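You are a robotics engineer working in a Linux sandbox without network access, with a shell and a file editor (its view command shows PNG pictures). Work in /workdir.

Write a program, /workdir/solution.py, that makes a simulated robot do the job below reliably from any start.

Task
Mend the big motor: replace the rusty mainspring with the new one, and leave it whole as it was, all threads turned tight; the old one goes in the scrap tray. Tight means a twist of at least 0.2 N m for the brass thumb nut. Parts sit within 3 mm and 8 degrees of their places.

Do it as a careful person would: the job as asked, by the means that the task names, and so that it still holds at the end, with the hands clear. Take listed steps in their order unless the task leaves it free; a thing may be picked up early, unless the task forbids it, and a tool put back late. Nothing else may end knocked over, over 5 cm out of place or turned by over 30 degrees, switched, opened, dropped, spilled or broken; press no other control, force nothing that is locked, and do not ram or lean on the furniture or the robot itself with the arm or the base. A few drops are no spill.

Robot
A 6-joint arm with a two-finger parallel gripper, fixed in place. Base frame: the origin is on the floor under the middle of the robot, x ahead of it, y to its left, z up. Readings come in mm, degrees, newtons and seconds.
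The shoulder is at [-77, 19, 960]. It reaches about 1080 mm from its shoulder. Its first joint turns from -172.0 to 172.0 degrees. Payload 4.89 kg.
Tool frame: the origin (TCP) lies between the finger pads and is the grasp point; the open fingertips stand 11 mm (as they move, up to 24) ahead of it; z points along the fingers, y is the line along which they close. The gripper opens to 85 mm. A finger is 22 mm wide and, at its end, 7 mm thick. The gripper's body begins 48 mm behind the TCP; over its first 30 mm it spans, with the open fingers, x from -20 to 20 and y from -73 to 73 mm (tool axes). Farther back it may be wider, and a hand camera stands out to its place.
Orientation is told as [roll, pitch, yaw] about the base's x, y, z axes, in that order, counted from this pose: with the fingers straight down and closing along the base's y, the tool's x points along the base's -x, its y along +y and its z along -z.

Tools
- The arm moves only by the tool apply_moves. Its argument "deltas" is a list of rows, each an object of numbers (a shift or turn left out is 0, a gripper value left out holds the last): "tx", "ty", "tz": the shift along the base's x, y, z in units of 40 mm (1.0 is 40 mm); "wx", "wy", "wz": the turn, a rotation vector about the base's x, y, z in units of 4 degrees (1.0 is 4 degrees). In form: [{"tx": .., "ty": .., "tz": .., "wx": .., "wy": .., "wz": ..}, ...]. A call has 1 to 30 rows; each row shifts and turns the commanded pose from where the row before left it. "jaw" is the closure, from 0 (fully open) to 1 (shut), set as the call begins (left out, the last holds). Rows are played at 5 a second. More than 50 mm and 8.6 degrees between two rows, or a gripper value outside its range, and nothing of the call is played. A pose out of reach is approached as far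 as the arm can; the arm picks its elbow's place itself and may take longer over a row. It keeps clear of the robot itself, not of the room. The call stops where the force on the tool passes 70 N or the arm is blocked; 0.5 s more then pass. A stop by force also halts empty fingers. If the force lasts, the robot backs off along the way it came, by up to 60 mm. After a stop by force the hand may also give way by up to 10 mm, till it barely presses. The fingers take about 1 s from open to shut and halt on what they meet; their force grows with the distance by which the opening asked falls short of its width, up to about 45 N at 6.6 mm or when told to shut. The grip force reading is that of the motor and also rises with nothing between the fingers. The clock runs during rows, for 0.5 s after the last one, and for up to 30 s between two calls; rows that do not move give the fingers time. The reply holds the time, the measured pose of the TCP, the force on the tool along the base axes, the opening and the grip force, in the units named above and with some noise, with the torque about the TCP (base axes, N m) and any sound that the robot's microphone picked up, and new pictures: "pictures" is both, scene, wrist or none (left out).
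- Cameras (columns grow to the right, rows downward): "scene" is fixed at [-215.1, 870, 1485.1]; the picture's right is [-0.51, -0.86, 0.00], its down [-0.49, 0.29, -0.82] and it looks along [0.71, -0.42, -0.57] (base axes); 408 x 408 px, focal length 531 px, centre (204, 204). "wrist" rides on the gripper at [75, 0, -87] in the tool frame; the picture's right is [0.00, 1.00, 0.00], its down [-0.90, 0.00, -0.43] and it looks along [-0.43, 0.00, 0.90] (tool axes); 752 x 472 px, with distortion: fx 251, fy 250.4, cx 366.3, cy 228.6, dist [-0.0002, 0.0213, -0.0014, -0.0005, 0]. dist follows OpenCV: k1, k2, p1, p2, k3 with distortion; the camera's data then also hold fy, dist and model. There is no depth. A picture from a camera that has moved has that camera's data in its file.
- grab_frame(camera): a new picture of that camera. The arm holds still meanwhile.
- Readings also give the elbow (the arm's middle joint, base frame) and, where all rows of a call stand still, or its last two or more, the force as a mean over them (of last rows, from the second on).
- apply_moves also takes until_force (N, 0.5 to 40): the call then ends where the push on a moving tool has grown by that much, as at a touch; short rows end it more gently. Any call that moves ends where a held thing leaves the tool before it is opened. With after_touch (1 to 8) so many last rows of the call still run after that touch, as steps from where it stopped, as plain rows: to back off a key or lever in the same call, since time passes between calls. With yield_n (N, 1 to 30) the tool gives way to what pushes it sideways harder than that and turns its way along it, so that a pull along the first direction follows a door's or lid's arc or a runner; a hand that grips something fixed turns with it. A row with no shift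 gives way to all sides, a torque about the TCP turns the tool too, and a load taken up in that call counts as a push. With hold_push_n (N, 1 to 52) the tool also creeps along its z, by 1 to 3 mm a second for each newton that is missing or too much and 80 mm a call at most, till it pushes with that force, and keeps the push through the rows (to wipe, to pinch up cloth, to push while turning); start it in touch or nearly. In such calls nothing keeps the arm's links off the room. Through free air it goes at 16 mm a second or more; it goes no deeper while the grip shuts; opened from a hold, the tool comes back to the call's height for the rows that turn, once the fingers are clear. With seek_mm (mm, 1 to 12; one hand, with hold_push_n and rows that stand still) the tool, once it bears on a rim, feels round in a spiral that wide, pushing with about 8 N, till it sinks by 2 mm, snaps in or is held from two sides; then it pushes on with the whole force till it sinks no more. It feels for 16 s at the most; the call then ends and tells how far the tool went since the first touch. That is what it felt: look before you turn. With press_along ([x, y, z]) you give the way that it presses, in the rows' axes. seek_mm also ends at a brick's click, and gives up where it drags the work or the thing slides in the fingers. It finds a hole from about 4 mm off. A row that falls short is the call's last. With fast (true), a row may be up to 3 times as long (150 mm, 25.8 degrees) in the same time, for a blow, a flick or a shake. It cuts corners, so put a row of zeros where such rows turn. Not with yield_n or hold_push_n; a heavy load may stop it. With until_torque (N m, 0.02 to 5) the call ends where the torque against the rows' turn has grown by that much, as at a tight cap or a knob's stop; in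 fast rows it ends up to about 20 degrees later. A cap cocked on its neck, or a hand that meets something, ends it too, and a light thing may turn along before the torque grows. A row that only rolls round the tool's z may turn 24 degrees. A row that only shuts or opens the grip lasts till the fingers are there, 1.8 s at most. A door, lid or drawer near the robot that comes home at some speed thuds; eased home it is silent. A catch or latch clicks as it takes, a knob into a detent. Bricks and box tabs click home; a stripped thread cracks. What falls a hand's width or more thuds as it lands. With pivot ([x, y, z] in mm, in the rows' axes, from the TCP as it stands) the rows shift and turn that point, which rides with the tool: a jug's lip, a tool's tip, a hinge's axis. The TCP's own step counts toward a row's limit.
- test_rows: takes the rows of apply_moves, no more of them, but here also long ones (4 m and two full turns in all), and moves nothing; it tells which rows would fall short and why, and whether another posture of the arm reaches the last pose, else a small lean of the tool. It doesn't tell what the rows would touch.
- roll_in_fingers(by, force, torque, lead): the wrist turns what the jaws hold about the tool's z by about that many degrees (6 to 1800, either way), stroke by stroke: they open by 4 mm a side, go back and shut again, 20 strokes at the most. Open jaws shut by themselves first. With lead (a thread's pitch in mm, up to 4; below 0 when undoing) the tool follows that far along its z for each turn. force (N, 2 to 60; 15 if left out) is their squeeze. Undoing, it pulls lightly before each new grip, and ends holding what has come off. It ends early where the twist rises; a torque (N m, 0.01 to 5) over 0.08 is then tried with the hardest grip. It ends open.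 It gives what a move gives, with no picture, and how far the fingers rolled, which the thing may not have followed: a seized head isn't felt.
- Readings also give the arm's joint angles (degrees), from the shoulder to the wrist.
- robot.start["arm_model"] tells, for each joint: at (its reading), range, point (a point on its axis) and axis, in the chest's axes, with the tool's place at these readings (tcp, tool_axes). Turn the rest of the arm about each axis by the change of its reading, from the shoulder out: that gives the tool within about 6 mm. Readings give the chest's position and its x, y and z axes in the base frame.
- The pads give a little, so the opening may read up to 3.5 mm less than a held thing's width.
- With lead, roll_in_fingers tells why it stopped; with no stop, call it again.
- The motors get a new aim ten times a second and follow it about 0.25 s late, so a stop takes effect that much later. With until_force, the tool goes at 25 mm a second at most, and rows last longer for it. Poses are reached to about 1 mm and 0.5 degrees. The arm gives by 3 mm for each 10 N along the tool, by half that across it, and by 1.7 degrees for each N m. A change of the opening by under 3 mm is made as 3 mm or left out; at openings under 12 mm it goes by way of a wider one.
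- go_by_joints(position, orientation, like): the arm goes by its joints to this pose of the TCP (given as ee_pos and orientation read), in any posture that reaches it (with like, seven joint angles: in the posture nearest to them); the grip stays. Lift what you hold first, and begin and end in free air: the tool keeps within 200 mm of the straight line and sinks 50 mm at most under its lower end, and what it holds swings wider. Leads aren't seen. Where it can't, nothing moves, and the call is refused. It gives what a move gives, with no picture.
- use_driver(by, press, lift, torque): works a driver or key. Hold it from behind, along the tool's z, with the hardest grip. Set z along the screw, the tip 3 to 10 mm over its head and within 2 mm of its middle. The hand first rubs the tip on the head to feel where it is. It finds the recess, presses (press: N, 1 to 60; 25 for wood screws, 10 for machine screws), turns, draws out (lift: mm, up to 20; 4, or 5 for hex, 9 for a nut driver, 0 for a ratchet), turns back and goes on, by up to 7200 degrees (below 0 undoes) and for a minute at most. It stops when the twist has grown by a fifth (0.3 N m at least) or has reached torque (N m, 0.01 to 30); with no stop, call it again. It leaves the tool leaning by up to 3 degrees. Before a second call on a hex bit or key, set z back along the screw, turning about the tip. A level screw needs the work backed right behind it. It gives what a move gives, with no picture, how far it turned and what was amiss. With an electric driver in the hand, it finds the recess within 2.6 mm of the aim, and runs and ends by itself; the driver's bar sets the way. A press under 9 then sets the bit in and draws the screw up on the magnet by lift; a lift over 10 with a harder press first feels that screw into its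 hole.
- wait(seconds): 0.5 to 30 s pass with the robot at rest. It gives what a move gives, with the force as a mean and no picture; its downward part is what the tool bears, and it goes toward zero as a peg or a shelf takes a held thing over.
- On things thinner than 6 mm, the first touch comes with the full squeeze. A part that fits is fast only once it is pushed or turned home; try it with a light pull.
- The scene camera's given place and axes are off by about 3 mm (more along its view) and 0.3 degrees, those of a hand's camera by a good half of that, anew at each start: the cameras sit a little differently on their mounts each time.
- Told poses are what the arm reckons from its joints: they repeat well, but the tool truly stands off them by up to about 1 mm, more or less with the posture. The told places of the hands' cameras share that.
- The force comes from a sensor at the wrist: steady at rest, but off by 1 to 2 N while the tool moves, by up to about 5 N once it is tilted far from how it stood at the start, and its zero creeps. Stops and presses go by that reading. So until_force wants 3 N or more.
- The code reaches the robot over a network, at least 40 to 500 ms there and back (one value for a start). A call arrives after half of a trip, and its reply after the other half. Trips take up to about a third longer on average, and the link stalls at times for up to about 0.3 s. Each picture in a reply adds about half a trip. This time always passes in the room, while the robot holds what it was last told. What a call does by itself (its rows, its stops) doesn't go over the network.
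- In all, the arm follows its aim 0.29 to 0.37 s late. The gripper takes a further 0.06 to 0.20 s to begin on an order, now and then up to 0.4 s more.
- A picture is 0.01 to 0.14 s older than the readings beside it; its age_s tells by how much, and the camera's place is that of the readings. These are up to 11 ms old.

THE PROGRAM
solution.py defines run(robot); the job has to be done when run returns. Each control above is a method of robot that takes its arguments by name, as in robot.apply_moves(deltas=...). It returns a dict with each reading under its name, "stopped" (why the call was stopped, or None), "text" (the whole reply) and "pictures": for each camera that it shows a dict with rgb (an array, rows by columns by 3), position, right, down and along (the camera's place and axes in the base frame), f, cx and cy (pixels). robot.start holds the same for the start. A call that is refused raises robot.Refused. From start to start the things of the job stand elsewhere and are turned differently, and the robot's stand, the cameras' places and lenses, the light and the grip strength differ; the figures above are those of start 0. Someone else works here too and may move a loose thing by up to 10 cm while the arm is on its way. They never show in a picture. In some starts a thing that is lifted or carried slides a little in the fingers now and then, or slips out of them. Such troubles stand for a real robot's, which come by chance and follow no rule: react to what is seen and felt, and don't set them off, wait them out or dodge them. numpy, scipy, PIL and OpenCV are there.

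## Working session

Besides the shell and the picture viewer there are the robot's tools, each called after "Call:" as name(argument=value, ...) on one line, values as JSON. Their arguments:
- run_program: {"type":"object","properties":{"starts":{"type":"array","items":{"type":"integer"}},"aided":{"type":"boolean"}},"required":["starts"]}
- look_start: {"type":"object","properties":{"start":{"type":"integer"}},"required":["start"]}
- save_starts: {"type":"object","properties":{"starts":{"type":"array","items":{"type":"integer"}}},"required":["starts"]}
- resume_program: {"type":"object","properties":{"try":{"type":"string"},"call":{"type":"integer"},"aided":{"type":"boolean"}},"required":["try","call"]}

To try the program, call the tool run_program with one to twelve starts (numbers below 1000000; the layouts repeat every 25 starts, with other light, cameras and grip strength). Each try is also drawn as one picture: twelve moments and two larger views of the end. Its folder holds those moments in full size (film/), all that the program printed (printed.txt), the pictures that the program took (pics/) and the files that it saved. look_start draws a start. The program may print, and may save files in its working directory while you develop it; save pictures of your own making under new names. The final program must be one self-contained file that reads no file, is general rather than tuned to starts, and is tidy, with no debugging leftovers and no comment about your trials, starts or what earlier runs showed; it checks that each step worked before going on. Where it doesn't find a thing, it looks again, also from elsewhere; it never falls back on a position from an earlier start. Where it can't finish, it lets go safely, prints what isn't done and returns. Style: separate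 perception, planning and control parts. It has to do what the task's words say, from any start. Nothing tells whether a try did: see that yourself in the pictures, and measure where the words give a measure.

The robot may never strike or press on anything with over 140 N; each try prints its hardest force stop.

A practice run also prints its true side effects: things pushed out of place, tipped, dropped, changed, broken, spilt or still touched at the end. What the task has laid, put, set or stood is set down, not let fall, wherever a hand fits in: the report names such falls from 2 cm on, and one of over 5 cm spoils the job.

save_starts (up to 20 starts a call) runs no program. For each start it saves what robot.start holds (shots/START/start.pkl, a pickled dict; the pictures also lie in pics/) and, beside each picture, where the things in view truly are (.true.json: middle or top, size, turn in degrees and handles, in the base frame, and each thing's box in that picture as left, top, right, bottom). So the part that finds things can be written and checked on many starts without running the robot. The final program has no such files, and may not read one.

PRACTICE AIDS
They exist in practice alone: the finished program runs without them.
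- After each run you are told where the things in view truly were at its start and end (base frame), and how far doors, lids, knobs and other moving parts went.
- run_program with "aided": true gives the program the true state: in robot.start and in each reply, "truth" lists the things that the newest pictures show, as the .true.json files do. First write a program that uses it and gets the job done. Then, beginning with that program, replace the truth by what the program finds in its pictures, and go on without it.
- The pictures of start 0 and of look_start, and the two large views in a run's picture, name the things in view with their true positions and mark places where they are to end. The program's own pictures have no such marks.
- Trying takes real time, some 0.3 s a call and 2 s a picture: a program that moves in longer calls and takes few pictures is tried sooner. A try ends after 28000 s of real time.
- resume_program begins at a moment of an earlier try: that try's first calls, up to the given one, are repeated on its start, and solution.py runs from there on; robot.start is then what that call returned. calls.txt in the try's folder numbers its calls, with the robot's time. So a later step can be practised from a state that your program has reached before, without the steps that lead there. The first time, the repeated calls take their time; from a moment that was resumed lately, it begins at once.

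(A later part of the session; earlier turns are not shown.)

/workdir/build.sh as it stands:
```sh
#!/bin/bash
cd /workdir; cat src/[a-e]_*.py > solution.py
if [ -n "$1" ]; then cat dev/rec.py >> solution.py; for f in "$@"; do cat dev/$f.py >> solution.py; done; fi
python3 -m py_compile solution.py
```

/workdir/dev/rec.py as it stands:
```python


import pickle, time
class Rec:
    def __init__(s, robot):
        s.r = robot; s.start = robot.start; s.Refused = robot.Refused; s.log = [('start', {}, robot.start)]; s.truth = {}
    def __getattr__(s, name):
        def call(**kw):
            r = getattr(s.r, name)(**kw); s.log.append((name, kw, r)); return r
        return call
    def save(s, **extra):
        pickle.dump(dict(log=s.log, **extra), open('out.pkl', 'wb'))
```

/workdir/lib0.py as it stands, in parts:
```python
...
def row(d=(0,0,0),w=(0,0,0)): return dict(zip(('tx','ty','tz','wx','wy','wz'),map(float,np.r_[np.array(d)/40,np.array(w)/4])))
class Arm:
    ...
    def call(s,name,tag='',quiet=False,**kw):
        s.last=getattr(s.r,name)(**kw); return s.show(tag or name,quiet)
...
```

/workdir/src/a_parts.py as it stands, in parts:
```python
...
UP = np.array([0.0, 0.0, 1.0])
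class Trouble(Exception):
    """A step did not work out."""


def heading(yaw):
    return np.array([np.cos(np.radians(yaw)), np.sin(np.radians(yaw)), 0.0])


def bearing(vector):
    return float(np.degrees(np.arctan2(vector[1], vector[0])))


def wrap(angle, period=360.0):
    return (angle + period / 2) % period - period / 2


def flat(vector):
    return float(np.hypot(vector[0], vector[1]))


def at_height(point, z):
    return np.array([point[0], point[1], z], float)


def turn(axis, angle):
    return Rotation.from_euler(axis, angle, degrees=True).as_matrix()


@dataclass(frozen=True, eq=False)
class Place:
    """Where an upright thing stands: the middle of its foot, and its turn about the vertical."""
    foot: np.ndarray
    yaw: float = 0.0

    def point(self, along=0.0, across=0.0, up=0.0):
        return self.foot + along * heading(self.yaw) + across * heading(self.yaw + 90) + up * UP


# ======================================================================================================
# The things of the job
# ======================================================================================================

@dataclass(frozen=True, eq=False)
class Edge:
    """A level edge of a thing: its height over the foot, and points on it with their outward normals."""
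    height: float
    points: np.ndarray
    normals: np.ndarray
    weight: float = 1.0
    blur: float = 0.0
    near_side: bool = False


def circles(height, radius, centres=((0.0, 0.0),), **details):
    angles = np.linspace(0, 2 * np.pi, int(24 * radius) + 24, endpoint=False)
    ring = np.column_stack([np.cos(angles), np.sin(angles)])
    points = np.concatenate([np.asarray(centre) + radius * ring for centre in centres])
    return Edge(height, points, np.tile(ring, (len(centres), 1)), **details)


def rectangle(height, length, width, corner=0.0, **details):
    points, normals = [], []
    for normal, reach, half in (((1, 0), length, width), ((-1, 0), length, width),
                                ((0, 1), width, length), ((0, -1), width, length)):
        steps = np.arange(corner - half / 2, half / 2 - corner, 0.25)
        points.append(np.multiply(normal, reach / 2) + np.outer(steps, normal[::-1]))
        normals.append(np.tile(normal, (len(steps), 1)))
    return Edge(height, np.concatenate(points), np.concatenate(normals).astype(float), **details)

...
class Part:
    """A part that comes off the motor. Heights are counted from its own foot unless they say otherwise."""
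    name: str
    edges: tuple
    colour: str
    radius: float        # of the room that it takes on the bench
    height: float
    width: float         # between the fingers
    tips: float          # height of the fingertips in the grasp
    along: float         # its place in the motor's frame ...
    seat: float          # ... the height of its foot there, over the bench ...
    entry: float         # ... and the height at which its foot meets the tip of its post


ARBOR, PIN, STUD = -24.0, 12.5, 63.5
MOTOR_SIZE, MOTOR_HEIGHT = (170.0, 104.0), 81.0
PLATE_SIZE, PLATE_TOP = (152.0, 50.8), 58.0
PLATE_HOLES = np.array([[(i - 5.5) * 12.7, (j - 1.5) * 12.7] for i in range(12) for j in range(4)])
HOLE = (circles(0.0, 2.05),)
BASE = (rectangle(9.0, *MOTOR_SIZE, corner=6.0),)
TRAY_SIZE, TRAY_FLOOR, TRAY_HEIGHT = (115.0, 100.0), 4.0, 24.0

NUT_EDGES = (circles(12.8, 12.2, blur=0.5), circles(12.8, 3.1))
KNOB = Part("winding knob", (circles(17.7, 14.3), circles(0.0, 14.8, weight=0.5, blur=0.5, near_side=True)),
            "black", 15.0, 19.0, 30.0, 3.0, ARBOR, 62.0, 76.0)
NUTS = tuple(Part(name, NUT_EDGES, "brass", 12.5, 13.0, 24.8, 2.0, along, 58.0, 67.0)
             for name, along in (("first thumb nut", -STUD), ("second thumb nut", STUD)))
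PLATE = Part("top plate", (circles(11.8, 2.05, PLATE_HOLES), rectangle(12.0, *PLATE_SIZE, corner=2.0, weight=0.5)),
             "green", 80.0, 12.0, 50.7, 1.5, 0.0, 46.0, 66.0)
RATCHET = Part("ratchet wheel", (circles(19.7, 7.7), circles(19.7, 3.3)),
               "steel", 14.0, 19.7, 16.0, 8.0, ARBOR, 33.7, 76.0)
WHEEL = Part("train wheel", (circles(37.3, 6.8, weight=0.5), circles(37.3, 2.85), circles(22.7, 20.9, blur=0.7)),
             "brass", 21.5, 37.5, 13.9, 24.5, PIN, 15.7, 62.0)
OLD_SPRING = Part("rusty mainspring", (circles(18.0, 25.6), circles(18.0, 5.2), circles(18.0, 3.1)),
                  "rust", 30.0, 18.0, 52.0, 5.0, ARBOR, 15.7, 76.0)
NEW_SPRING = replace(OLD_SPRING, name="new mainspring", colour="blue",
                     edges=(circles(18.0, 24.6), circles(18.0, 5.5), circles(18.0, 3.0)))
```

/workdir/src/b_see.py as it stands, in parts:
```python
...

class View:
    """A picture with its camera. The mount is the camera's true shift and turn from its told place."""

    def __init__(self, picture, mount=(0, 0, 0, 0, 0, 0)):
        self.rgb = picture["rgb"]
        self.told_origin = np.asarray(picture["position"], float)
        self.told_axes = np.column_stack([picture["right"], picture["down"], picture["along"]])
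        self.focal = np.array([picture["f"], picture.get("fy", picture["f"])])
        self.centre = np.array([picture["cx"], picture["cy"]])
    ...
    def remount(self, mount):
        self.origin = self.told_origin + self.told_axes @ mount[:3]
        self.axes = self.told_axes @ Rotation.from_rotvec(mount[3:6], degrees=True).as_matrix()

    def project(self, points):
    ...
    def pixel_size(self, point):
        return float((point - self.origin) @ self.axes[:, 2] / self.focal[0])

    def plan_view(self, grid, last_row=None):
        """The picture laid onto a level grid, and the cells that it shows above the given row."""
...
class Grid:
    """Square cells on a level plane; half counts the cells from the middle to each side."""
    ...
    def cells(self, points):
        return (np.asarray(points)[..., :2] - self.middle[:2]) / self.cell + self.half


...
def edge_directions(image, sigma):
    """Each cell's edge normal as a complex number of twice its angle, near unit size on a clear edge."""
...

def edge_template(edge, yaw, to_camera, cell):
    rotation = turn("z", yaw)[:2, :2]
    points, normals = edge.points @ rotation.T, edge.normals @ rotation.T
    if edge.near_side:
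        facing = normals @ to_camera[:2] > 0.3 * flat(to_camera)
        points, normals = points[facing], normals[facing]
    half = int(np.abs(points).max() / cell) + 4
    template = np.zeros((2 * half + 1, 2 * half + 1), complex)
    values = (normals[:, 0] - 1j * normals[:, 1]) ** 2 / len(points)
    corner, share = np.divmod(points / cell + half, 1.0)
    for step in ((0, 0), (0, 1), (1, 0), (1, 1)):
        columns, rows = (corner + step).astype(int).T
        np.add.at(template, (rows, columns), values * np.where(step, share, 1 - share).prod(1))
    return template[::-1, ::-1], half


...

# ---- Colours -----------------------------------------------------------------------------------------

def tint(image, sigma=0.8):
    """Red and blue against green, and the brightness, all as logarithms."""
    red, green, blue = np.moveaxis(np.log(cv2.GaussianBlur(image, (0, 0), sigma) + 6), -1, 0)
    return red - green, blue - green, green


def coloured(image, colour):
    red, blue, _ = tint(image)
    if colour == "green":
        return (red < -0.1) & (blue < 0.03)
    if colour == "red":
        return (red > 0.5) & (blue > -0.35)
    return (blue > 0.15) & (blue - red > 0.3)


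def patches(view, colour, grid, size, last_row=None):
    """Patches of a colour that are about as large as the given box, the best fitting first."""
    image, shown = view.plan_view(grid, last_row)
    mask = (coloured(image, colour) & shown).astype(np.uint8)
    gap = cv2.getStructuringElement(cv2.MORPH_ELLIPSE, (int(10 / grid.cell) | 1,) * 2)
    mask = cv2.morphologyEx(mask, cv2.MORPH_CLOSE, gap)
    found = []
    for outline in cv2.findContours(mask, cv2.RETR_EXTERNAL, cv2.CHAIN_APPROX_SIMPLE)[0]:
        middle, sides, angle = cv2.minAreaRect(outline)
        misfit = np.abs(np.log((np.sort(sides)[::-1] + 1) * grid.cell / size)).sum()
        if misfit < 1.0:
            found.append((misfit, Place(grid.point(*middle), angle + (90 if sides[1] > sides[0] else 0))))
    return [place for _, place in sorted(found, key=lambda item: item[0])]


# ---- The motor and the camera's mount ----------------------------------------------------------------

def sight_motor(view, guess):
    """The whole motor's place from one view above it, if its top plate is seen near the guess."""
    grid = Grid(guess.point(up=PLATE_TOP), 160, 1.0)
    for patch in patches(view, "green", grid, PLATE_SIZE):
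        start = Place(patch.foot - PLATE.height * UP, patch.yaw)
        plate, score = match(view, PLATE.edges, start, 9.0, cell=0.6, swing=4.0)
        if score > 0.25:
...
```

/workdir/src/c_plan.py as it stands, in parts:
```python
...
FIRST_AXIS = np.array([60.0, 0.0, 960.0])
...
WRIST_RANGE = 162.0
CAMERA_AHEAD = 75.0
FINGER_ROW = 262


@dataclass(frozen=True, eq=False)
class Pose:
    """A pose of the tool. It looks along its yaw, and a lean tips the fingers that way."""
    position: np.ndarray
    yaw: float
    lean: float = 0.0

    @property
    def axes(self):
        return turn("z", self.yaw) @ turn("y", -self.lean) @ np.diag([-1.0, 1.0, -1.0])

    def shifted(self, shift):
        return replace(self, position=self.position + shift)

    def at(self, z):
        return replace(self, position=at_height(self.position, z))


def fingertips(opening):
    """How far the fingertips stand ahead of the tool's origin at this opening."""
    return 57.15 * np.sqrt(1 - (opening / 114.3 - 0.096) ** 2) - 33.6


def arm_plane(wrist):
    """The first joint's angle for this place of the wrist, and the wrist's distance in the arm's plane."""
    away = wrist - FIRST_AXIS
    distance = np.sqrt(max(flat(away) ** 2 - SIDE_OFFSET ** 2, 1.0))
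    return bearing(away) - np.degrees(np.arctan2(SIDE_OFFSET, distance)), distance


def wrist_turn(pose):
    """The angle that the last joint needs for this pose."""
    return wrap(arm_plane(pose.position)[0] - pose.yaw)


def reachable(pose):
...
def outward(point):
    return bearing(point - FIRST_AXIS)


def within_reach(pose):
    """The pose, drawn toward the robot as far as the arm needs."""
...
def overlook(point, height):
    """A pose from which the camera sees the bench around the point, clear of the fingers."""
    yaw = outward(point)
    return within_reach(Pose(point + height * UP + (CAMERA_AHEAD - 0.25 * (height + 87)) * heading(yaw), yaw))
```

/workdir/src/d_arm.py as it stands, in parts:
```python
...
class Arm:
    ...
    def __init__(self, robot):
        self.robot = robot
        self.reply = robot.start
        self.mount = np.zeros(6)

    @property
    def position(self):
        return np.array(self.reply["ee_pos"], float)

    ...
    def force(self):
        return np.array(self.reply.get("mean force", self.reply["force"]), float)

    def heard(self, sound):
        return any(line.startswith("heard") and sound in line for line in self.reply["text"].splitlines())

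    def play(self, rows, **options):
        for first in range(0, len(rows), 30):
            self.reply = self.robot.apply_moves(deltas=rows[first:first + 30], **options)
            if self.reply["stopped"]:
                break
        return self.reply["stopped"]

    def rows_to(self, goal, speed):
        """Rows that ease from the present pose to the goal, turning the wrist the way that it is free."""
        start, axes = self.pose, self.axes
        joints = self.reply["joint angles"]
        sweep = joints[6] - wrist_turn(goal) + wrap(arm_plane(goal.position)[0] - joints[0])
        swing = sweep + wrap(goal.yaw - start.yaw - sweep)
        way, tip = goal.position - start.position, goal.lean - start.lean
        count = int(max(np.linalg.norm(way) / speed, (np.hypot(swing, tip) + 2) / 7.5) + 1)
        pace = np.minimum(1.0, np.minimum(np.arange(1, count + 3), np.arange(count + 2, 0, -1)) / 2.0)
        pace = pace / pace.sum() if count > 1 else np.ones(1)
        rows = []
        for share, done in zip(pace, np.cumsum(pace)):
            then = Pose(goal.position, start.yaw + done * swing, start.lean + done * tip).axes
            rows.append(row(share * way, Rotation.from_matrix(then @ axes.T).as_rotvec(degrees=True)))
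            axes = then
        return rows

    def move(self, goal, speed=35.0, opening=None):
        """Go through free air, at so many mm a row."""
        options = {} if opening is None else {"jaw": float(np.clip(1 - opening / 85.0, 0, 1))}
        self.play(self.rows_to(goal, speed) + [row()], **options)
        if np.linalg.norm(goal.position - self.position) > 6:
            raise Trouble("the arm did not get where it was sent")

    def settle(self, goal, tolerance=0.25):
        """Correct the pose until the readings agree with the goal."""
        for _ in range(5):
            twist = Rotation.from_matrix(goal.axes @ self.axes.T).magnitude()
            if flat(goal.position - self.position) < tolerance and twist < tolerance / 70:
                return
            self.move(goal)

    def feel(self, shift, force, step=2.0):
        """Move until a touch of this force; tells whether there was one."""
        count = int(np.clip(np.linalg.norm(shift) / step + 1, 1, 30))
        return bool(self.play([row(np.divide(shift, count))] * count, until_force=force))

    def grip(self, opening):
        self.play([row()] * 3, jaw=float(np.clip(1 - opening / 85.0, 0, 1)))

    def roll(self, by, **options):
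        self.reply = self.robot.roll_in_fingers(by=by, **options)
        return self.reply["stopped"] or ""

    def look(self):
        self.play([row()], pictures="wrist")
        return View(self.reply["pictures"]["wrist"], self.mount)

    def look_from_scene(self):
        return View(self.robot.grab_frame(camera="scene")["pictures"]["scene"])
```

Call:
resume_program(try="runs/010_start0", call=241)

```text
start 0: the program ran to its end; ended at 1113 s after 85 calls; force stops 0; side effects: k4 knob is still touched; picture: runs/012_start0/film.png
truly, at the start (base frame, mm): new mainspring middle [653.0, 514.0, 769.0], turned -103.0 degrees; green top plate middle [576.0, 689.0, 812.0], turned -45.0 degrees; brass thumb nut middle [531.0, 734.0, 824.0], turned -45.0 degrees; brass thumb nut middle [621.0, 645.0, 824.0], turned -45.0 degrees; black winding knob middle [559.0, 706.0, 832.0], turned -45.0 degrees; rusty mainspring middle [559.0, 706.0, 785.0], turned -45.0 degrees; scrap tray top [785.0, 474.0, 764.0], turned -45.0 degrees
truly, at the end (base frame, mm): new mainspring middle [560.0, 707.0, 785.0], turned -103.0 degrees; ratchet wheel middle [560.0, 707.0, 804.0], turned -45.0 degrees; brass train wheel middle [585.0, 681.0, 795.0], turned -45.0 degrees; green top plate middle [577.0, 690.0, 812.0], turned -45.0 degrees; brass thumb nut middle [532.0, 735.0, 824.0], turned 104.0 degrees; brass thumb nut middle [331.0, 810.0, 766.0], turned -45.0 degrees; black winding knob middle [559.0, 707.0, 832.0], turned -44.0 degrees; rusty mainspring middle [786.0, 475.0, 773.0], turned -45.0 degrees; scrap tray top [786.0, 474.0, 764.0], turned -45.0 degrees; big clockwork motor middle [576.0, 690.0, 798.0], turned -45.0 degrees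; tachometer spindle middle [756.0, 830.0, 770.0], turned to -0.0 degrees (shut 0.0, open 360.0); hand tachometer middle [799.0, 763.0, 772.0], turned 123.0 degrees; cork work board middle [605.0, 979.0, 764.0], turned -44.0 degrees; scrap tray middle [786.0, 474.0, 772.0], turned -45.0 degrees; kitchen scale middle [958.0, 626.0, 769.0], turned -45.0 degrees
truly, parts that move: tachometer spindle turns from 0 (shut) to 360 (open) degrees: -0 at the start, -0 to -0 on the way, -0 at the end
grip 0 992.9 [531.1, 735.0, 845.6] [-0.4, -0.6, -28.1] F [0.49, -1.24, -0.27] M [0.35, -0.06, 0.02] w 24.1 45.2 
-0.5 [(-28.2, 0.21), (-28.5, 0.26), (-29.2, 0.23), (-29.5, 0.19), (-30.1, 0.25), (-30.8, 0.3)]
0.5 [(-30.8, -0.02), (-30.6, -0.19), (-30.1, -0.21), (-29.3, -0.17), (-29.0, -0.13), (-28.6, -0.2), (-27.9, -0.19), (-27.5, -0.16), (-27.2, -0.17), (-26.4, -0.24), (-26.1, -0.12), (-25.4, -0.21), (-25.0, -0.17), (-24.6, -0.2), (-23.9, -0.2), (-23.5, -0.14), (-23.2, -0.16), (-22.3, -0.18), (-22.0, -0.17), (-21.6, -0.19), (-20.7, -0.19), (-20.3, -0.12)]
-0.5 [(-20.5, 0.15), (-20.8, 0.17), (-21.1, 0.22), (-21.9, 0.17), (-22.2, 0.16), (-22.8, 0.22), (-23.2, 0.2), (-23.8, 0.22), (-24.1, 0.17), (-24.8, 0.25), (-25.1, 0.18), (-25.7, 0.24), (-26.0, 0.17), (-26.7, 0.25), (-27.3, 0.27), (-27.6, 0.2), (-28.2, 0.27), (-28.8, 0.33), (-29.1, 0.2), (-29.6, 0.29), (-30.2, 0.33), (-30.5, 0.26), (-31.1, 0.28), (-31.6, 0.33), (-32.2, 0.33), (-32.5, 0.27), (-33.0, 0.3), (-33.6, 0.3), (-34.2, 0.36), (-34.7, 0.36)]
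grip 38 1063.8 [531.0, 735.0, 845.5] [-0.3, -0.6, -35.2] F [0.29, -0.2, -0.21] M [-0.01, 0.02, 0.0] w 38.4 0.2 
grip 0 1076.5 [412.9, 725.2, 786.8] [-0.1, -0.1, 134.9] F [0.38, -0.9, -0.33] M [0.1, 0.08, 0.01] w 29.9 44.8 
push 4 1086.6 [559.1, 707.1, 860.3] [0.0, -0.3, 135.4] F [0.4, -1.3, -0.3] M [0.11, 0.07, 0.01] w 29.9 45.1 ['stopped in row 10: TOUCH']
push 8 1090.7 [558.9, 706.7, 849.9] [0.0, -0.3, 135.4] F [0.5, -0.9, 0.9] M [0.09, 0.06, 0.01] w 29.9 44.9 ['stopped in row 17: TOUCH']
push 12 1093.2 [559.0, 706.8, 849.9] [0.0, -0.3, 135.4] F [0.4, -0.7, 0.8] M [0.07, 0.05, 0.02] w 29.9 44.5 ['stopped in row 9: TOUCH']
push 18 1096.0 [559.1, 706.8, 849.5] [-0.2, -0.3, 135.4] F [-2.3, -4.2, 17.4] M [0.04, 0.16, 0.02] w 29.9 44.7 
push 25 1098.8 [559.2, 706.5, 847.3] [-0.1, -0.3, 135.4] F [-6.3, -9.2, 30.0] M [-0.09, 0.25, 0.02] w 29.9 44.5 ['heard: snap']
[(847.3, 30.29), (847.3, 28.77), (847.2, 28.8), (847.2, 27.1), (847.2, 27.22), (847.2, 25.43), (847.2, 25.53), (847.2, 23.73), (847.2, 23.76), (847.2, 22.05)]
```

```bash
cd /workdir
sed -n '12,20p' runs/006_start0/calls.txt | tr '\n' ';'
cat > exp.py <<'E'
def run(robot):
    a=Arm(robot)
    def creep(step,n,stop):
        out=[]
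        for i in range(n):
            r=a.call('apply_moves','',True,deltas=[row(w=(0,0,step/2))]*2); out.append((round(r['orientation'][2]),r['moment'][2]))
            if abs(r['moment'][2])>stop: break
        print(step,out)
    creep(2,10,0.9); creep(-4,36,1.5)
E
cat lib0.py exp.py > solution.py
```

```text
12 24.7 s apply_moves;13 26.3 s apply_moves;14 27.6 s apply_moves;15 28.8 s apply_moves;16 30.9 s apply_moves;17 93.9 s roll_in_fingers;18 158.0 s roll_in_fingers;19 221.3 s roll_in_fingers;20 240.3 s roll_in_fingers;
```

Call:
resume_program(try="runs/006_start0", call=16)

```text
start 0: the program ran to its end; ended at 85 s after 46 calls; force stops 0; side effects: k4 nut0 is still touched; picture: runs/013_start0/film.png
truly, at the start (base frame, mm): new mainspring middle [653.0, 514.0, 769.0], turned -103.0 degrees; green top plate middle [576.0, 689.0, 812.0], turned -45.0 degrees; brass thumb nut middle [531.0, 734.0, 824.0], turned -45.0 degrees; brass thumb nut middle [621.0, 645.0, 824.0], turned -45.0 degrees; black winding knob middle [559.0, 706.0, 832.0], turned -45.0 degrees; rusty mainspring middle [559.0, 706.0, 785.0], turned -45.0 degrees; scrap tray top [785.0, 474.0, 764.0], turned -45.0 degrees
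truly, at the end (base frame, mm): new mainspring middle [653.0, 514.0, 769.0], turned -103.0 degrees; ratchet wheel middle [559.0, 706.0, 804.0], turned -45.0 degrees; brass train wheel middle [585.0, 681.0, 795.0], turned -45.0 degrees; green top plate middle [576.0, 689.0, 812.0], turned -45.0 degrees; brass thumb nut middle [531.0, 734.0, 824.0], turned -81.0 degrees; brass thumb nut middle [621.0, 645.0, 824.0], turned -45.0 degrees; black winding knob middle [413.0, 726.0, 769.0], turned -45.0 degrees; rusty mainspring middle [559.0, 706.0, 785.0], turned -45.0 degrees; scrap tray top [785.0, 474.0, 764.0], turned -45.0 degrees; big clockwork motor middle [576.0, 689.0, 798.0], turned -45.0 degrees; cork work board middle [605.0, 979.0, 764.0], turned -44.0 degrees; hand tachometer middle [799.0, 763.0, 772.0], turned 123.0 degrees; broken mainspring middle [820.0, 639.0, 764.0], turned -45.0 degrees; scrap tray middle [785.0, 474.0, 772.0], turned -45.0 degrees; red lead plug middle [820.0, 983.0, 767.0], turned -45.0 degrees; kitchen scale middle [958.0, 626.0, 769.0], turned -45.0 degrees
2 [(137, -0.03), (139, -0.02), (141, -0.03), (143, -0.03), (145, -0.02), (147, -0.04), (149, -0.02), (151, -0.02), (153, -0.02), (155, -0.02)]
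-4 [(151, 0.04), (147, 0.04), (143, 0.07), (139, 0.06), (135, 0.06), (131, 0.1), (127, 0.12), (123, 0.17), (119, 0.22), (115, 0.23), (111, 0.19), (107, 0.11), (103, 0.18), (99, 0.3), (96, 0.33), (92, 0.4), (88, 0.44), (84, 0.41), (80, 0.44), (75, 0.33), (72, 0.25), (67, 0.22), (63, 0.14), (59, 0.18), (56, 0.38), (52, 0.42), (48, 0.43), (44, 0.28), (39, 0.25), (35, 0.17), (31, 0.13), (27, 0.19), (24, 0.36), (20, 0.51), (16, 0.43), (12, 0.32)]
```

```bash
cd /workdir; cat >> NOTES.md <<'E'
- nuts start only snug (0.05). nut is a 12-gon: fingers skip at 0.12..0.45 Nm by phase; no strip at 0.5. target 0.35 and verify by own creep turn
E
python3 - <<'E'
import re
s=open('src/b_see.py').read()
a=s.index('def edge_template'); b=s.index('# ---- Colours')
s=s[:a]+'''def edge_template(edge, yaw, to_camera, grid):
    rotation = turn("z", yaw)[:2, :2]
    points, normals = edge.points @ rotation.T, edge.normals @ rotation.T
    if edge.near_side:
        facing = normals @ to_camera[:2] >= 0.3 * flat(to_camera)
        points, normals = points[facing], normals[facing]
    template = np.zeros((2 * grid.half + 1, 2 * grid.half + 1), np.complex64)
    values = (normals[:, 0] - 1j * normals[:, 1]) ** 2 / len(points)
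    corner, share = np.divmod(points / grid.cell + grid.half, 1.0)
    for step in ((0, 0), (0, 1), (1, 0), (1, 1)):
        columns, rows = (corner + step).astype(int).T
        np.add.at(template, (rows, columns), values * np.where(step, share, 1 - share).prod(1))
    return template[::-1, ::-1]


def edge_scorer(view, edges, grid, last_row=None):
    """A function of the yaw that tells how well the edges fit (0 to 1) with the foot in each cell."""
    layers = []
    for edge in edges:
        layer = Grid(grid.middle + edge.height * UP, int(np.hypot(*edge.points.T).max() / grid.cell) + 4, grid.cell)
        image, shown = view.plan_view(replace(layer, half=layer.half + grid.half), last_row)
        sigma = np.hypot(0.7 * max(view.pixel_size(layer.middle), grid.cell), edge.blur) / grid.cell
        layers.append((edge, layer, edge_directions(image, sigma) * shown))

    def scores(yaw):
        fits = [fftconvolve(directions, edge_template(edge, yaw, view.origin - layer.middle, layer), "valid").real
                for edge, layer, directions in layers]
        return np.average(fits, axis=0, weights=[edge.weight for edge in edges])

    return scores


def vertex(before, at, after):
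    """Where the parabola through three evenly spaced values peaks, from the middle one."""
    bend = before - 2 * at + after
    return float(np.clip(0.5 * (before - after) / bend, -1, 1)) if bend < 0 else 0.0


def summit(scores, grid):
    row, column = np.unravel_index(np.argmax(scores), scores.shape)
    if not (0 < row < 2 * grid.half and 0 < column < 2 * grid.half):
        return grid.point(column, row), 0.0
    point = grid.point(column + vertex(*scores[row, column - 1:column + 2]),
                       row + vertex(*scores[row - 1:row + 2, column]))
    return point, float(scores[row, column])


def match(view, edges, place, search, cell=0.25, swing=0.0, last_row=None):
    """The place near the given one at which the edges fit best, and how well they do."""
    grid = Grid(place.foot, int(search / cell) + 1, cell)
    scorer = edge_scorer(view, edges, grid, last_row)
    step = 1.2 * cell
    yaws = place.yaw + step * np.arange(-np.ceil(swing / step), np.ceil(swing / step) + 1)
    fits = [summit(scorer(yaw), grid) for yaw in yaws]
    scores = [score for _, score in fits]
    best = int(np.argmax(scores))
    if not 0 < best < len(yaws) - 1:
        return Place(fits[best][0], yaws[best]), scores[best]
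    yaw = yaws[best] + step * vertex(*scores[best - 1:best + 2])
    foot, score = summit(scorer(yaw), grid)
    return Place(foot, yaw), score


'''+s[b:]
a=s.index('# ---- Colours')
s=s[:a]+'''# ---- Colours -----------------------------------------------------------------------------------------

def tint(image, sigma=0.8):
    """Red and blue against green, and the brightness, all as logarithms."""
    red, green, blue = np.moveaxis(np.log(np.maximum(cv2.GaussianBlur(image, (0, 0), sigma), 0) + 6), -1, 0)
    return np.stack([red - green, blue - green, green], -1)


def tint_around(view, point, inner, outer):
    """The middling tint in a level ring around a point."""
    grid = Grid(point, 24, outer / 24)
    distance = np.linalg.norm(grid.points() - point, axis=-1)
    return np.median(tint(view.plan_view(grid)[0])[(distance >= inner) & (distance <= outer)], axis=0)


def disc(diameter):
    return cv2.getStructuringElement(cv2.MORPH_ELLIPSE, (int(diameter) | 1,) * 2)


def patches(view, colour, grid, size, last_row=None):
    """Green or red patches that are about as large as the given box, the best fitting first."""
    image, shown = view.plan_view(grid, last_row)
    red, blue, _ = np.moveaxis(tint(image), -1, 0)
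    mask = (red < -0.1) & (blue < 0.03) if colour == "green" else (red > 0.45) & (blue > -0.3)
    mask = cv2.morphologyEx((mask & shown).astype(np.uint8), cv2.MORPH_OPEN, disc(3))
    mask = cv2.morphologyEx(mask, cv2.MORPH_CLOSE, disc(12 / grid.cell))
    found = []
    for outline in cv2.findContours(mask, cv2.RETR_EXTERNAL, cv2.CHAIN_APPROX_SIMPLE)[0]:
        middle, sides, angle = cv2.minAreaRect(outline)
        misfit = np.abs(np.log((np.sort(sides)[::-1] + 1) * grid.cell / size)).sum()
        if misfit < 1.0:
            found.append((misfit, Place(grid.point(*middle), angle + (90 if sides[1] > sides[0] else 0))))
    return [place for _, place in sorted(found, key=lambda item: item[0])]


def has_colour(view, part, place):
    """Whether the top of a part in that place would show the right colour."""
    red, blue, light = tint_around(view, place.point(up=part.height), 4, min(part.width / 2 - 1, 22))
    if part.colour == "black":
        return light < tint_around(view, place.foot, 25, 45)[2] - 0.3 and blue > -0.25
    if part.colour == "blue":
        return blue > red
    if part.colour == "rust":
        return red > blue + 0.15
    return True


# ---- The bench ---------------------------------------------------------------------------------------

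def bare_bench(view, grid):
    """The cells in which the picture shows nothing but the bench, and the cells that it shows at all."""
    image, shown = view.plan_view(grid, FINGER_ROW)
    tints = tint(cv2.morphologyEx(image, cv2.MORPH_CLOSE, disc(7 / grid.cell)), 1.0)
    near = shown & (np.linalg.norm(grid.points()[..., :2] - view.origin[:2], axis=-1) < 260)
    bright = near & (tints[..., 2] >= np.median(tints[near][:, 2]))
    red, blue, light = np.moveaxis(tints - np.median(tints[bright], axis=0), -1, 0)
    bare = (red / 0.18) ** 2 + (blue / 0.24) ** 2 + (np.minimum(light, 0) / 0.7) ** 2 < 1
    return cv2.morphologyEx((bare & shown).astype(np.uint8), cv2.MORPH_CLOSE, disc(3)) > 0, shown


def sight_tray(view, around, last_row=FINGER_ROW):
    """The scrap tray's place, if the picture shows it."""
    for patch in patches(view, "red", Grid(around + TRAY_HEIGHT * UP, 250, 2.0), TRAY_SIZE, last_row):
        fits = [match(view, TRAY, Place(at_height(patch.foot, around[2]), patch.yaw + quarter), 16.0,
                      cell=1.0, swing=6.0, last_row=last_row) for quarter in (0, 90)]
        tray, score = max(fits, key=lambda fit: fit[1])
        if score > 0.25:
            return tray
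    return None


# ---- Loose parts -------------------------------------------------------------------------------------

def sight_part(view, part, guess, search):
    """The part's place, if it is seen upright within the given distance of the guess."""
    if part is PLATE:
        guess, _ = match(view, part.edges, guess, search, cell=0.6, swing=5.0)
        place, score = match(view, part.edges, guess, 1.5, cell=0.25, swing=0.9)
    else:
        place, score = match(view, part.edges, guess, search)
    return place if score > part.least_score and has_colour(view, part, place) else None


def plate_way_round(view, place):
    """The top plate's place, turned end for end if its holes for the arbor and the pin say so."""
    ends = [place, Place(place.foot, place.yaw + 180)]
    return max(ends, key=lambda end: match(view, PLATE_KEY, end, 0.8)[1])


def likely_places(view, part, grid):
    """Where in a wide view the part may stand, with a score for each place."""
    if part is PLATE:
        found = patches(view, "green", replace(grid, middle=grid.middle + part.height * UP), PLATE_SIZE)
        return [(1.0, Place(patch.foot - part.height * UP, patch.yaw)) for patch in found]
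    scores = edge_scorer(view, part.edges, grid, FINGER_ROW)(0.0)
    peaks = (scores == ndimage.maximum_filter(scores, int(20 / grid.cell))) & (scores > 0.6 * part.least_score)
    found = [(scores[row, column], Place(grid.point(column, row))) for row, column in np.argwhere(peaks)]
    return [(score, place) for score, place in found if has_colour(view, part, place)]


# ---- The motor and the camera's mount ----------------------------------------------------------------

def sight_motor(view, guess):
    """The whole motor's place from one view above it, if its top plate is seen near the guess."""
    top = Place(guess.point(up=PLATE_TOP), guess.yaw)
    for patch in patches(view, "green", Grid(top.foot, 160, 1.0), PLATE_SIZE) + [top]:
        start = Place(patch.foot - PLATE.height * UP, patch.yaw)
        plate, score = match(view, PLATE.edges, start, 22.0, cell=0.7, swing=10.0)
        if score > 0.25:
            ends = [Place(plate.foot - PLATE.seat * UP, plate.yaw + half_turn) for half_turn in (0, 180)]
            knobs = [match(view, KNOB.edges, Place(end.point(ARBOR, 0, KNOB.seat)), 4.0)[1] for end in ends]
            return ends[int(np.argmax(knobs))]
    return None


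def sight_base(view, guess):
    """The place of the motor's base from a view straight above it, whatever parts are on it."""
    for search, swing in ((5.0, 2.0), (110.0, 30.0)):
        rough, _ = match(view, BASE, guess, search, cell=0.6 + search / 100, swing=swing)
        place, score = match(view, BASE, rough, 1.5, cell=0.25, swing=0.9)
        if score > 0.35:
            return place
    return None


def fit_mount(views, motor):
    """The hand camera's mount and the motor's place that best explain the top plate's holes.

    Upright views cannot tell the camera's height on the hand from the bench's, so it is left as told.
    """
    holes = [hole for hole in PLATE_HOLES
             if np.hypot(abs(hole[0]) - STUD, hole[1]) > 15 and np.hypot(hole[0] - ARBOR, hole[1]) > 18]
    along_hand = UP @ views[0].told_axes

    def hole_points(state):
        place = Place(state[6:9], state[9])
        return np.array([place.point(*hole, PLATE_TOP - 0.2) for hole in holes])

    def misses(state, seen):
        points = hole_points(state)
        for view in views:
            view.remount(state)
        return np.concatenate([view.project(points[found]) - pixels for view, (found, pixels) in zip(views, seen)])

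    def costs(state, seen, scale):
        miss = misses(state, seen)
        tempered = miss / (1 + (miss ** 2).sum(1, keepdims=True) / scale ** 2) ** 0.4
        return np.r_[tempered.ravel(), state[:3] / 5, state[3:6] / 0.2, 10 * state[:3] @ along_hand]

    state = np.r_[np.zeros(6), motor.foot, motor.yaw]
    for search in (5.0, 2.0, 1.2):
        seen = []
        for view in views:
            view.remount(state)
            fits = [match(view, HOLE, Place(point), search, cell=0.2) for point in hole_points(state)]
            found = [i for i, (_, score) in enumerate(fits) if score > 0.3]
            seen.append((found, view.project(np.reshape([fits[i][0].foot for i in found], (-1, 3)))))
        state = least_squares(costs, state, args=(seen, 0.4 * search)).x
    if np.sum(np.hypot(*misses(state, seen).T) < 0.7) < 10 * len(views):
        raise Trouble("the top plate's holes were not seen clearly")
    return state[:6], Place(state[6:9], state[9])

'''
open('src/b_see.py','w').write(s)

s=open('src/a_parts.py').read()
s=s.replace('''    entry: float         # ... and the height at which its foot meets the tip of its post
''','''    entries: tuple       # ... and the heights at which its foot is when it meets the tip of a post
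    least_score: float = 0.3
''')
s=s.replace("62.0, 76.0)","62.0, (76.0,))").replace("58.0, 67.0)","58.0, (67.0,))").replace("46.0, 66.0)","46.0, (66.0, 57.0))").replace("33.7, 76.0)","33.7, (76.0,))").replace("15.7, 62.0)","15.7, (62.0,))").replace("15.7, 76.0)","15.7, (76.0,))")
s=s.replace('''TRAY_SIZE, TRAY_FLOOR, TRAY_HEIGHT = (115.0, 100.0), 4.0, 24.0
''','''PLATE_KEY = (circles(11.8, 3.2, [(ARBOR, 0)]), circles(11.8, 2.8, [(PIN, 0)]))
TRAY_SIZE, TRAY_FLOOR, TRAY_HEIGHT = (115.0, 100.0), 4.0, 24.0
TRAY = (rectangle(TRAY_HEIGHT - 0.5, *TRAY_SIZE, corner=12.0, blur=0.5),)
''')
s=s.replace('''    """A step did not work out."""
''','''    """A step did not work out."""


class Dropped(Trouble):
    """The fingers lost what they held."""
''')
open('src/a_parts.py','w').write(s)
s=open('src/c_plan.py').read()
s=s.replace("FINGER_ROW = 262\n","")
s+='''
@dataclass(frozen=True, eq=False)
class Hold:
    """A part in the fingers: its foot in the tool's axes, and the tool's turn and lean against it."""
    part: Part
    foot: np.ndarray
    twist: float
    lean: float

    @staticmethod
    def between(part, place, position, axes, grasp):
        twist = bearing(axes[:, 1]) - 90 - place.yaw
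        return Hold(part, (place.foot - position) @ axes, twist, grasp.lean)

    def pose_for(self, place):
        """The tool's pose that brings the part to that place."""
        pose = Pose(place.foot, place.yaw + self.twist, self.lean)
        return pose.shifted(-pose.axes @ self.foot)

    def place_at(self, position, axes):
        return Place(position + axes @ self.foot, bearing(axes[:, 1]) - 90 - self.twist)


def grasp_pose(part, place, yaw, lean=0.0):
    """The pose that takes the part with the lower corners of the fingertips at their proper height."""
    pose = Pose(place.point(up=part.tips + 11 * np.sin(np.radians(lean))), yaw, lean)
    pads = place.point(up=part.tips + 8)
    if lean:
        ahead = fingertips(part.width) - (pads[2] - pose.position[2]) / np.cos(np.radians(lean))
        return replace(pose, position=pads - ahead * pose.axes[:, 2])
    return pose.shifted(fingertips(part.width) * UP)


def working_yaw(motor):
    """The hand's turn for work on the motor: the fingers close across it."""
    ends = (motor.yaw + 180, motor.yaw)
    return next(yaw for yaw in ends if abs(wrist_turn(Pose(motor.foot, yaw))) < 135)


class Bench:
    """A map of the bare bench around the motor, and the choices that rest on it."""

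    def __init__(self, middle):
        self.grid = Grid(middle, 300, 2.0)
        self.bare = np.zeros((601, 601), bool)
        self.cell_points = self.grid.points()[..., :2]

    def update(self, view):
        bare, shown = bare_bench(view, self.grid)
        close = np.linalg.norm(self.cell_points - view.origin[:2], axis=-1) < 1.3 * (view.origin - self.grid.middle)[2]
        self.bare = np.where(shown & close, bare, self.bare)

    def covered(self, place, size):
        """The cells under a thing: size is its length and width, or the radius of a round one."""
        local = (self.cell_points - place.foot[:2]) @ turn("z", place.yaw)[:2, :2]
        if np.ndim(size):
            return (np.abs(local) <= np.divide(size, 2)).all(-1)
        return np.linalg.norm(local, axis=-1) <= size

    def clearance(self, things, freed=()):
        """A function that tells the free room around points, given (place, size) of things known."""
        free = self.bare.copy()
        for place, size in freed:
            free |= self.covered(place, size)
        for place, size in things:
            free &= ~self.covered(place, size)
        room = ndimage.distance_transform_edt(free) * self.grid.cell
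        return lambda points: ndimage.map_coordinates(room, np.atleast_2d(self.grid.cells(points)).T[::-1], order=1)


def footprint(part):
    return PLATE_SIZE if part is PLATE else part.radius


def choose_spot(part, motor, room):
    """A free place on the bench close to the part's own place on the motor, well within reach."""
    yaw = working_yaw(motor)
    spine = (-60, -30, 0, 30, 60) if part is PLATE else (0,)
    wanted = 58.0 if part is PLATE else part.radius + 36.0
    best, least = None, np.inf
    for along in np.arange(-320, 321, 10.0):
        for across in np.arange(-200, 201, 10.0):
            spot = Place(motor.point(along, across), motor.yaw)
            free = room([spot.point(offset) for offset in spine]).min()
            cost = np.hypot(along - part.along, across) + 12 * max(wanted - free, 0)
            if free > 0.65 * wanted and cost < least and reachable(Pose(spot.point(up=150), yaw)):
                best, least = spot, cost
    if best is None:
        raise Trouble(f"there is no free room on the bench for the {part.name}")
    return best


def choose_grasp(part, place, motor, room):
    """The grasp with room for the fingers that is nearest to the one wanted on the motor."""
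    wanted = working_yaw(motor) + place.yaw - motor.yaw
    yaws = wanted + (np.array([0, 180]) if part is PLATE else np.arange(0, 360, 15))
    side = (part.width + FINGER_PLAY) / 2
    best, least = None, np.inf
    for lean in (0, 8, 14, 20, 26, 32, 38):
        for yaw in yaws:
            pose = grasp_pose(part, place, yaw, lean)
            if not (reachable(pose) and reachable(pose.at(motor.foot[2] + TRAVEL_HEIGHT))):
                continue
            hand = Place(place.foot, yaw)
            fingers = [hand.point(x, sign * (side + y)) for x in (-9, 9) for y in (4, 12) for sign in (-1, 1)]
            bulk = [hand.point(0, sign * (side + 30)) for sign in (-1, 1)]
            bulk += [pose.position - CAMERA_AHEAD * heading(yaw)] if lean else []
            crowding = np.maximum(5 - room(fingers), 0).sum() + sum(over_posts(point, motor) for point in bulk) * 10
            cost = 10 * crowding + (60 + 2 * lean if lean else 0) + abs(wrap(yaw - wanted)) / 6
            if cost < least:
                best, least = pose, cost
    if best is None:
        raise Trouble(f"the {part.name} is out of reach")
    return best


def over_posts(point, motor):
    along, across = (point - motor.foot)[:2] @ turn("z", motor.yaw)[:2, :2]
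    return abs(along) < PLATE_SIZE[0] / 2 + 15 and abs(across) < PLATE_SIZE[1] / 2 + 12


def choose_scrap_pose(hold, tray):
    """The pose that stands the held spring in the tray, with room for the fingers to open."""
    for lean in (0, 6, 12, 18):
        for inset in (0, 8):
            middle = tray.point(up=TRAY_FLOOR + hold.part.radius * np.sin(np.radians(lean)))
            middle = middle - inset * heading(outward(middle))
            for skew in (0, 20, -20, 40, -40):
                poses = [replace(hold, lean=lean).pose_for(Place(middle, tray.yaw + side + skew - hold.twist))
                         for side in (90, -90)]
                for pose in sorted(poses, key=lambda pose: abs(wrist_turn(pose))):
                    if reachable(pose) and reachable(pose.shifted(45 * UP)):
                        return pose
    raise Trouble("the scrap tray is out of reach")


def search_pattern(part):
    """Small shifts (along, across, turn) to try where a part does not go onto its post at once."""
    rings = [(radius * np.cos(angle), radius * np.sin(angle), 0.0) for radius, count in ((0.7, 6), (1.4, 8))
             for angle in np.arange(count) * 2 * np.pi / count]
    turns = [(0.0, 0.0, 0.5), (0.0, 0.0, -0.5)] if part is PLATE else []
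    return [(0.0, 0.0, 0.0)] * 2 + turns + rings

'''
s=s.replace("CAMERA_AHEAD = 75.0\n","CAMERA_AHEAD = 75.0\nFINGER_PLAY = 18.0       # how much wider than a part the fingers open for it\nTRAVEL_HEIGHT = 122.0    # of the tool over the bench, with empty fingers\nCARRY_HEIGHT = 88.0      # of a held part's foot, to clear the motor's posts\n")
open('src/c_plan.py','w').write(s)
s=open('src/b_see.py').read()
s=s.replace('''class View:''','''FINGER_ROW = 262    # above this row the hand camera's picture is free of the fingers


class View:''')
open('src/b_see.py','w').write(s)
s=open('src/d_arm.py').read()
s=s.replace('''        self.mount = np.zeros(6)
''','''        self.mount = np.zeros(6)
        self.hold = None
''')
s=s.replace('''                break
        return self.reply["stopped"]
''','''                break
        if self.hold and self.opening < self.hold.part.width - 5:
            raise Dropped(f"the {self.hold.part.name} slipped out of the fingers")
        return self.reply["stopped"]
''')
s=s.replace('''    def heard(self''','''    @property
    def held_place(self):
        return self.hold.place_at(self.position, self.axes)

    def heard(self''')
s=s.replace('''    def settle(self''','''    def travel(self, goal, height, opening=None):
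        """Go up to at least this height, over to the goal, and down or up to it."""
        speed = 25.0 if self.hold else 35.0
        if self.position[2] < height - 2:
            self.move(within_reach(self.pose.at(height)), speed)
        if goal.position[2] < height - 2:
            self.move(within_reach(goal.at(height)), speed, opening)
        self.move(goal, speed, opening)

    def settle(self''')
s=s.replace('''    def roll(self''','''    def unload(self, zero):
        """Rise until the tool no longer presses."""
        for _ in range(4):
            self.play([row()] * 2)
            push = self.force[2] - zero
            if push < 2:
                return
            self.play([row(0.3 * push / 4 * UP)] * 4)

    def roll(self''')
open('src/d_arm.py','w').write(s)
E
cat > src/e_job.py <<'E'

# ======================================================================================================
# The job
# ======================================================================================================

BENCH_GUESS = 760.0      # a usual bench height, only to aim the first look
TOUCH, SNAP_PUSH = 4.0, 34.0
THREAD_LENGTH, THREAD_PITCH = 6.0, 1.0
TIGHT_AIM, TIGHT_ENOUGH = 0.34, 0.26
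ATTEMPTS = 6


class Job:
    def __init__(self, robot):
        self.arm = Arm(robot)
        self.motor = self.bench = self.tray = None
        self.base_error = None      # how the base's outline is seen to lie against the motor's true place
        self.places = {}            # where the parts that are off the motor were last seen

    # ---- Getting to know the place -------------------------------------------------------------------

    @property
    def level(self):
        return self.motor.foot[2]

    def seat(self, part):
        return Place(self.motor.point(part.along, 0, part.seat), self.motor.yaw)

    def look_from(self, pose):
        height = self.level + TRAVEL_HEIGHT
        if self.arm.hold:
            height = self.arm.hold.pose_for(Place(self.motor.point(up=CARRY_HEIGHT))).position[2]
        self.arm.travel(pose, height, None if self.arm.hold else 85)
        return self.arm.look()

    def motor_guesses(self):
        """Green patches in the scene camera's picture, then in views all around from the hand."""
        arm = self.arm
        grid = Grid(at_height(FIRST_AXIS, BENCH_GUESS + PLATE_TOP), 420, 2.5)
        first = arm.reply["joint angles"][0]
        for yaw in [None] + sorted(np.arange(-135, 136, 45.0), key=lambda yaw: abs(yaw - first)):
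            if yaw is None:
                found = patches(arm.look_from_scene(), "green", grid, PLATE_SIZE)
            else:
                for step in np.linspace(outward(arm.position), yaw, 5)[1:]:
                    arm.move(Pose(at_height(FIRST_AXIS + 700 * heading(step), BENCH_GUESS + 360), step))
                found = patches(arm.look(), "green", grid, PLATE_SIZE)
            for patch in [patch for patch in found if 350 < flat(patch.foot - FIRST_AXIS) < 920][:3]:
                yield Place(at_height(patch.foot, BENCH_GUESS), patch.yaw)

    def find_motor(self):
        arm = self.arm
        for guess in self.motor_guesses():
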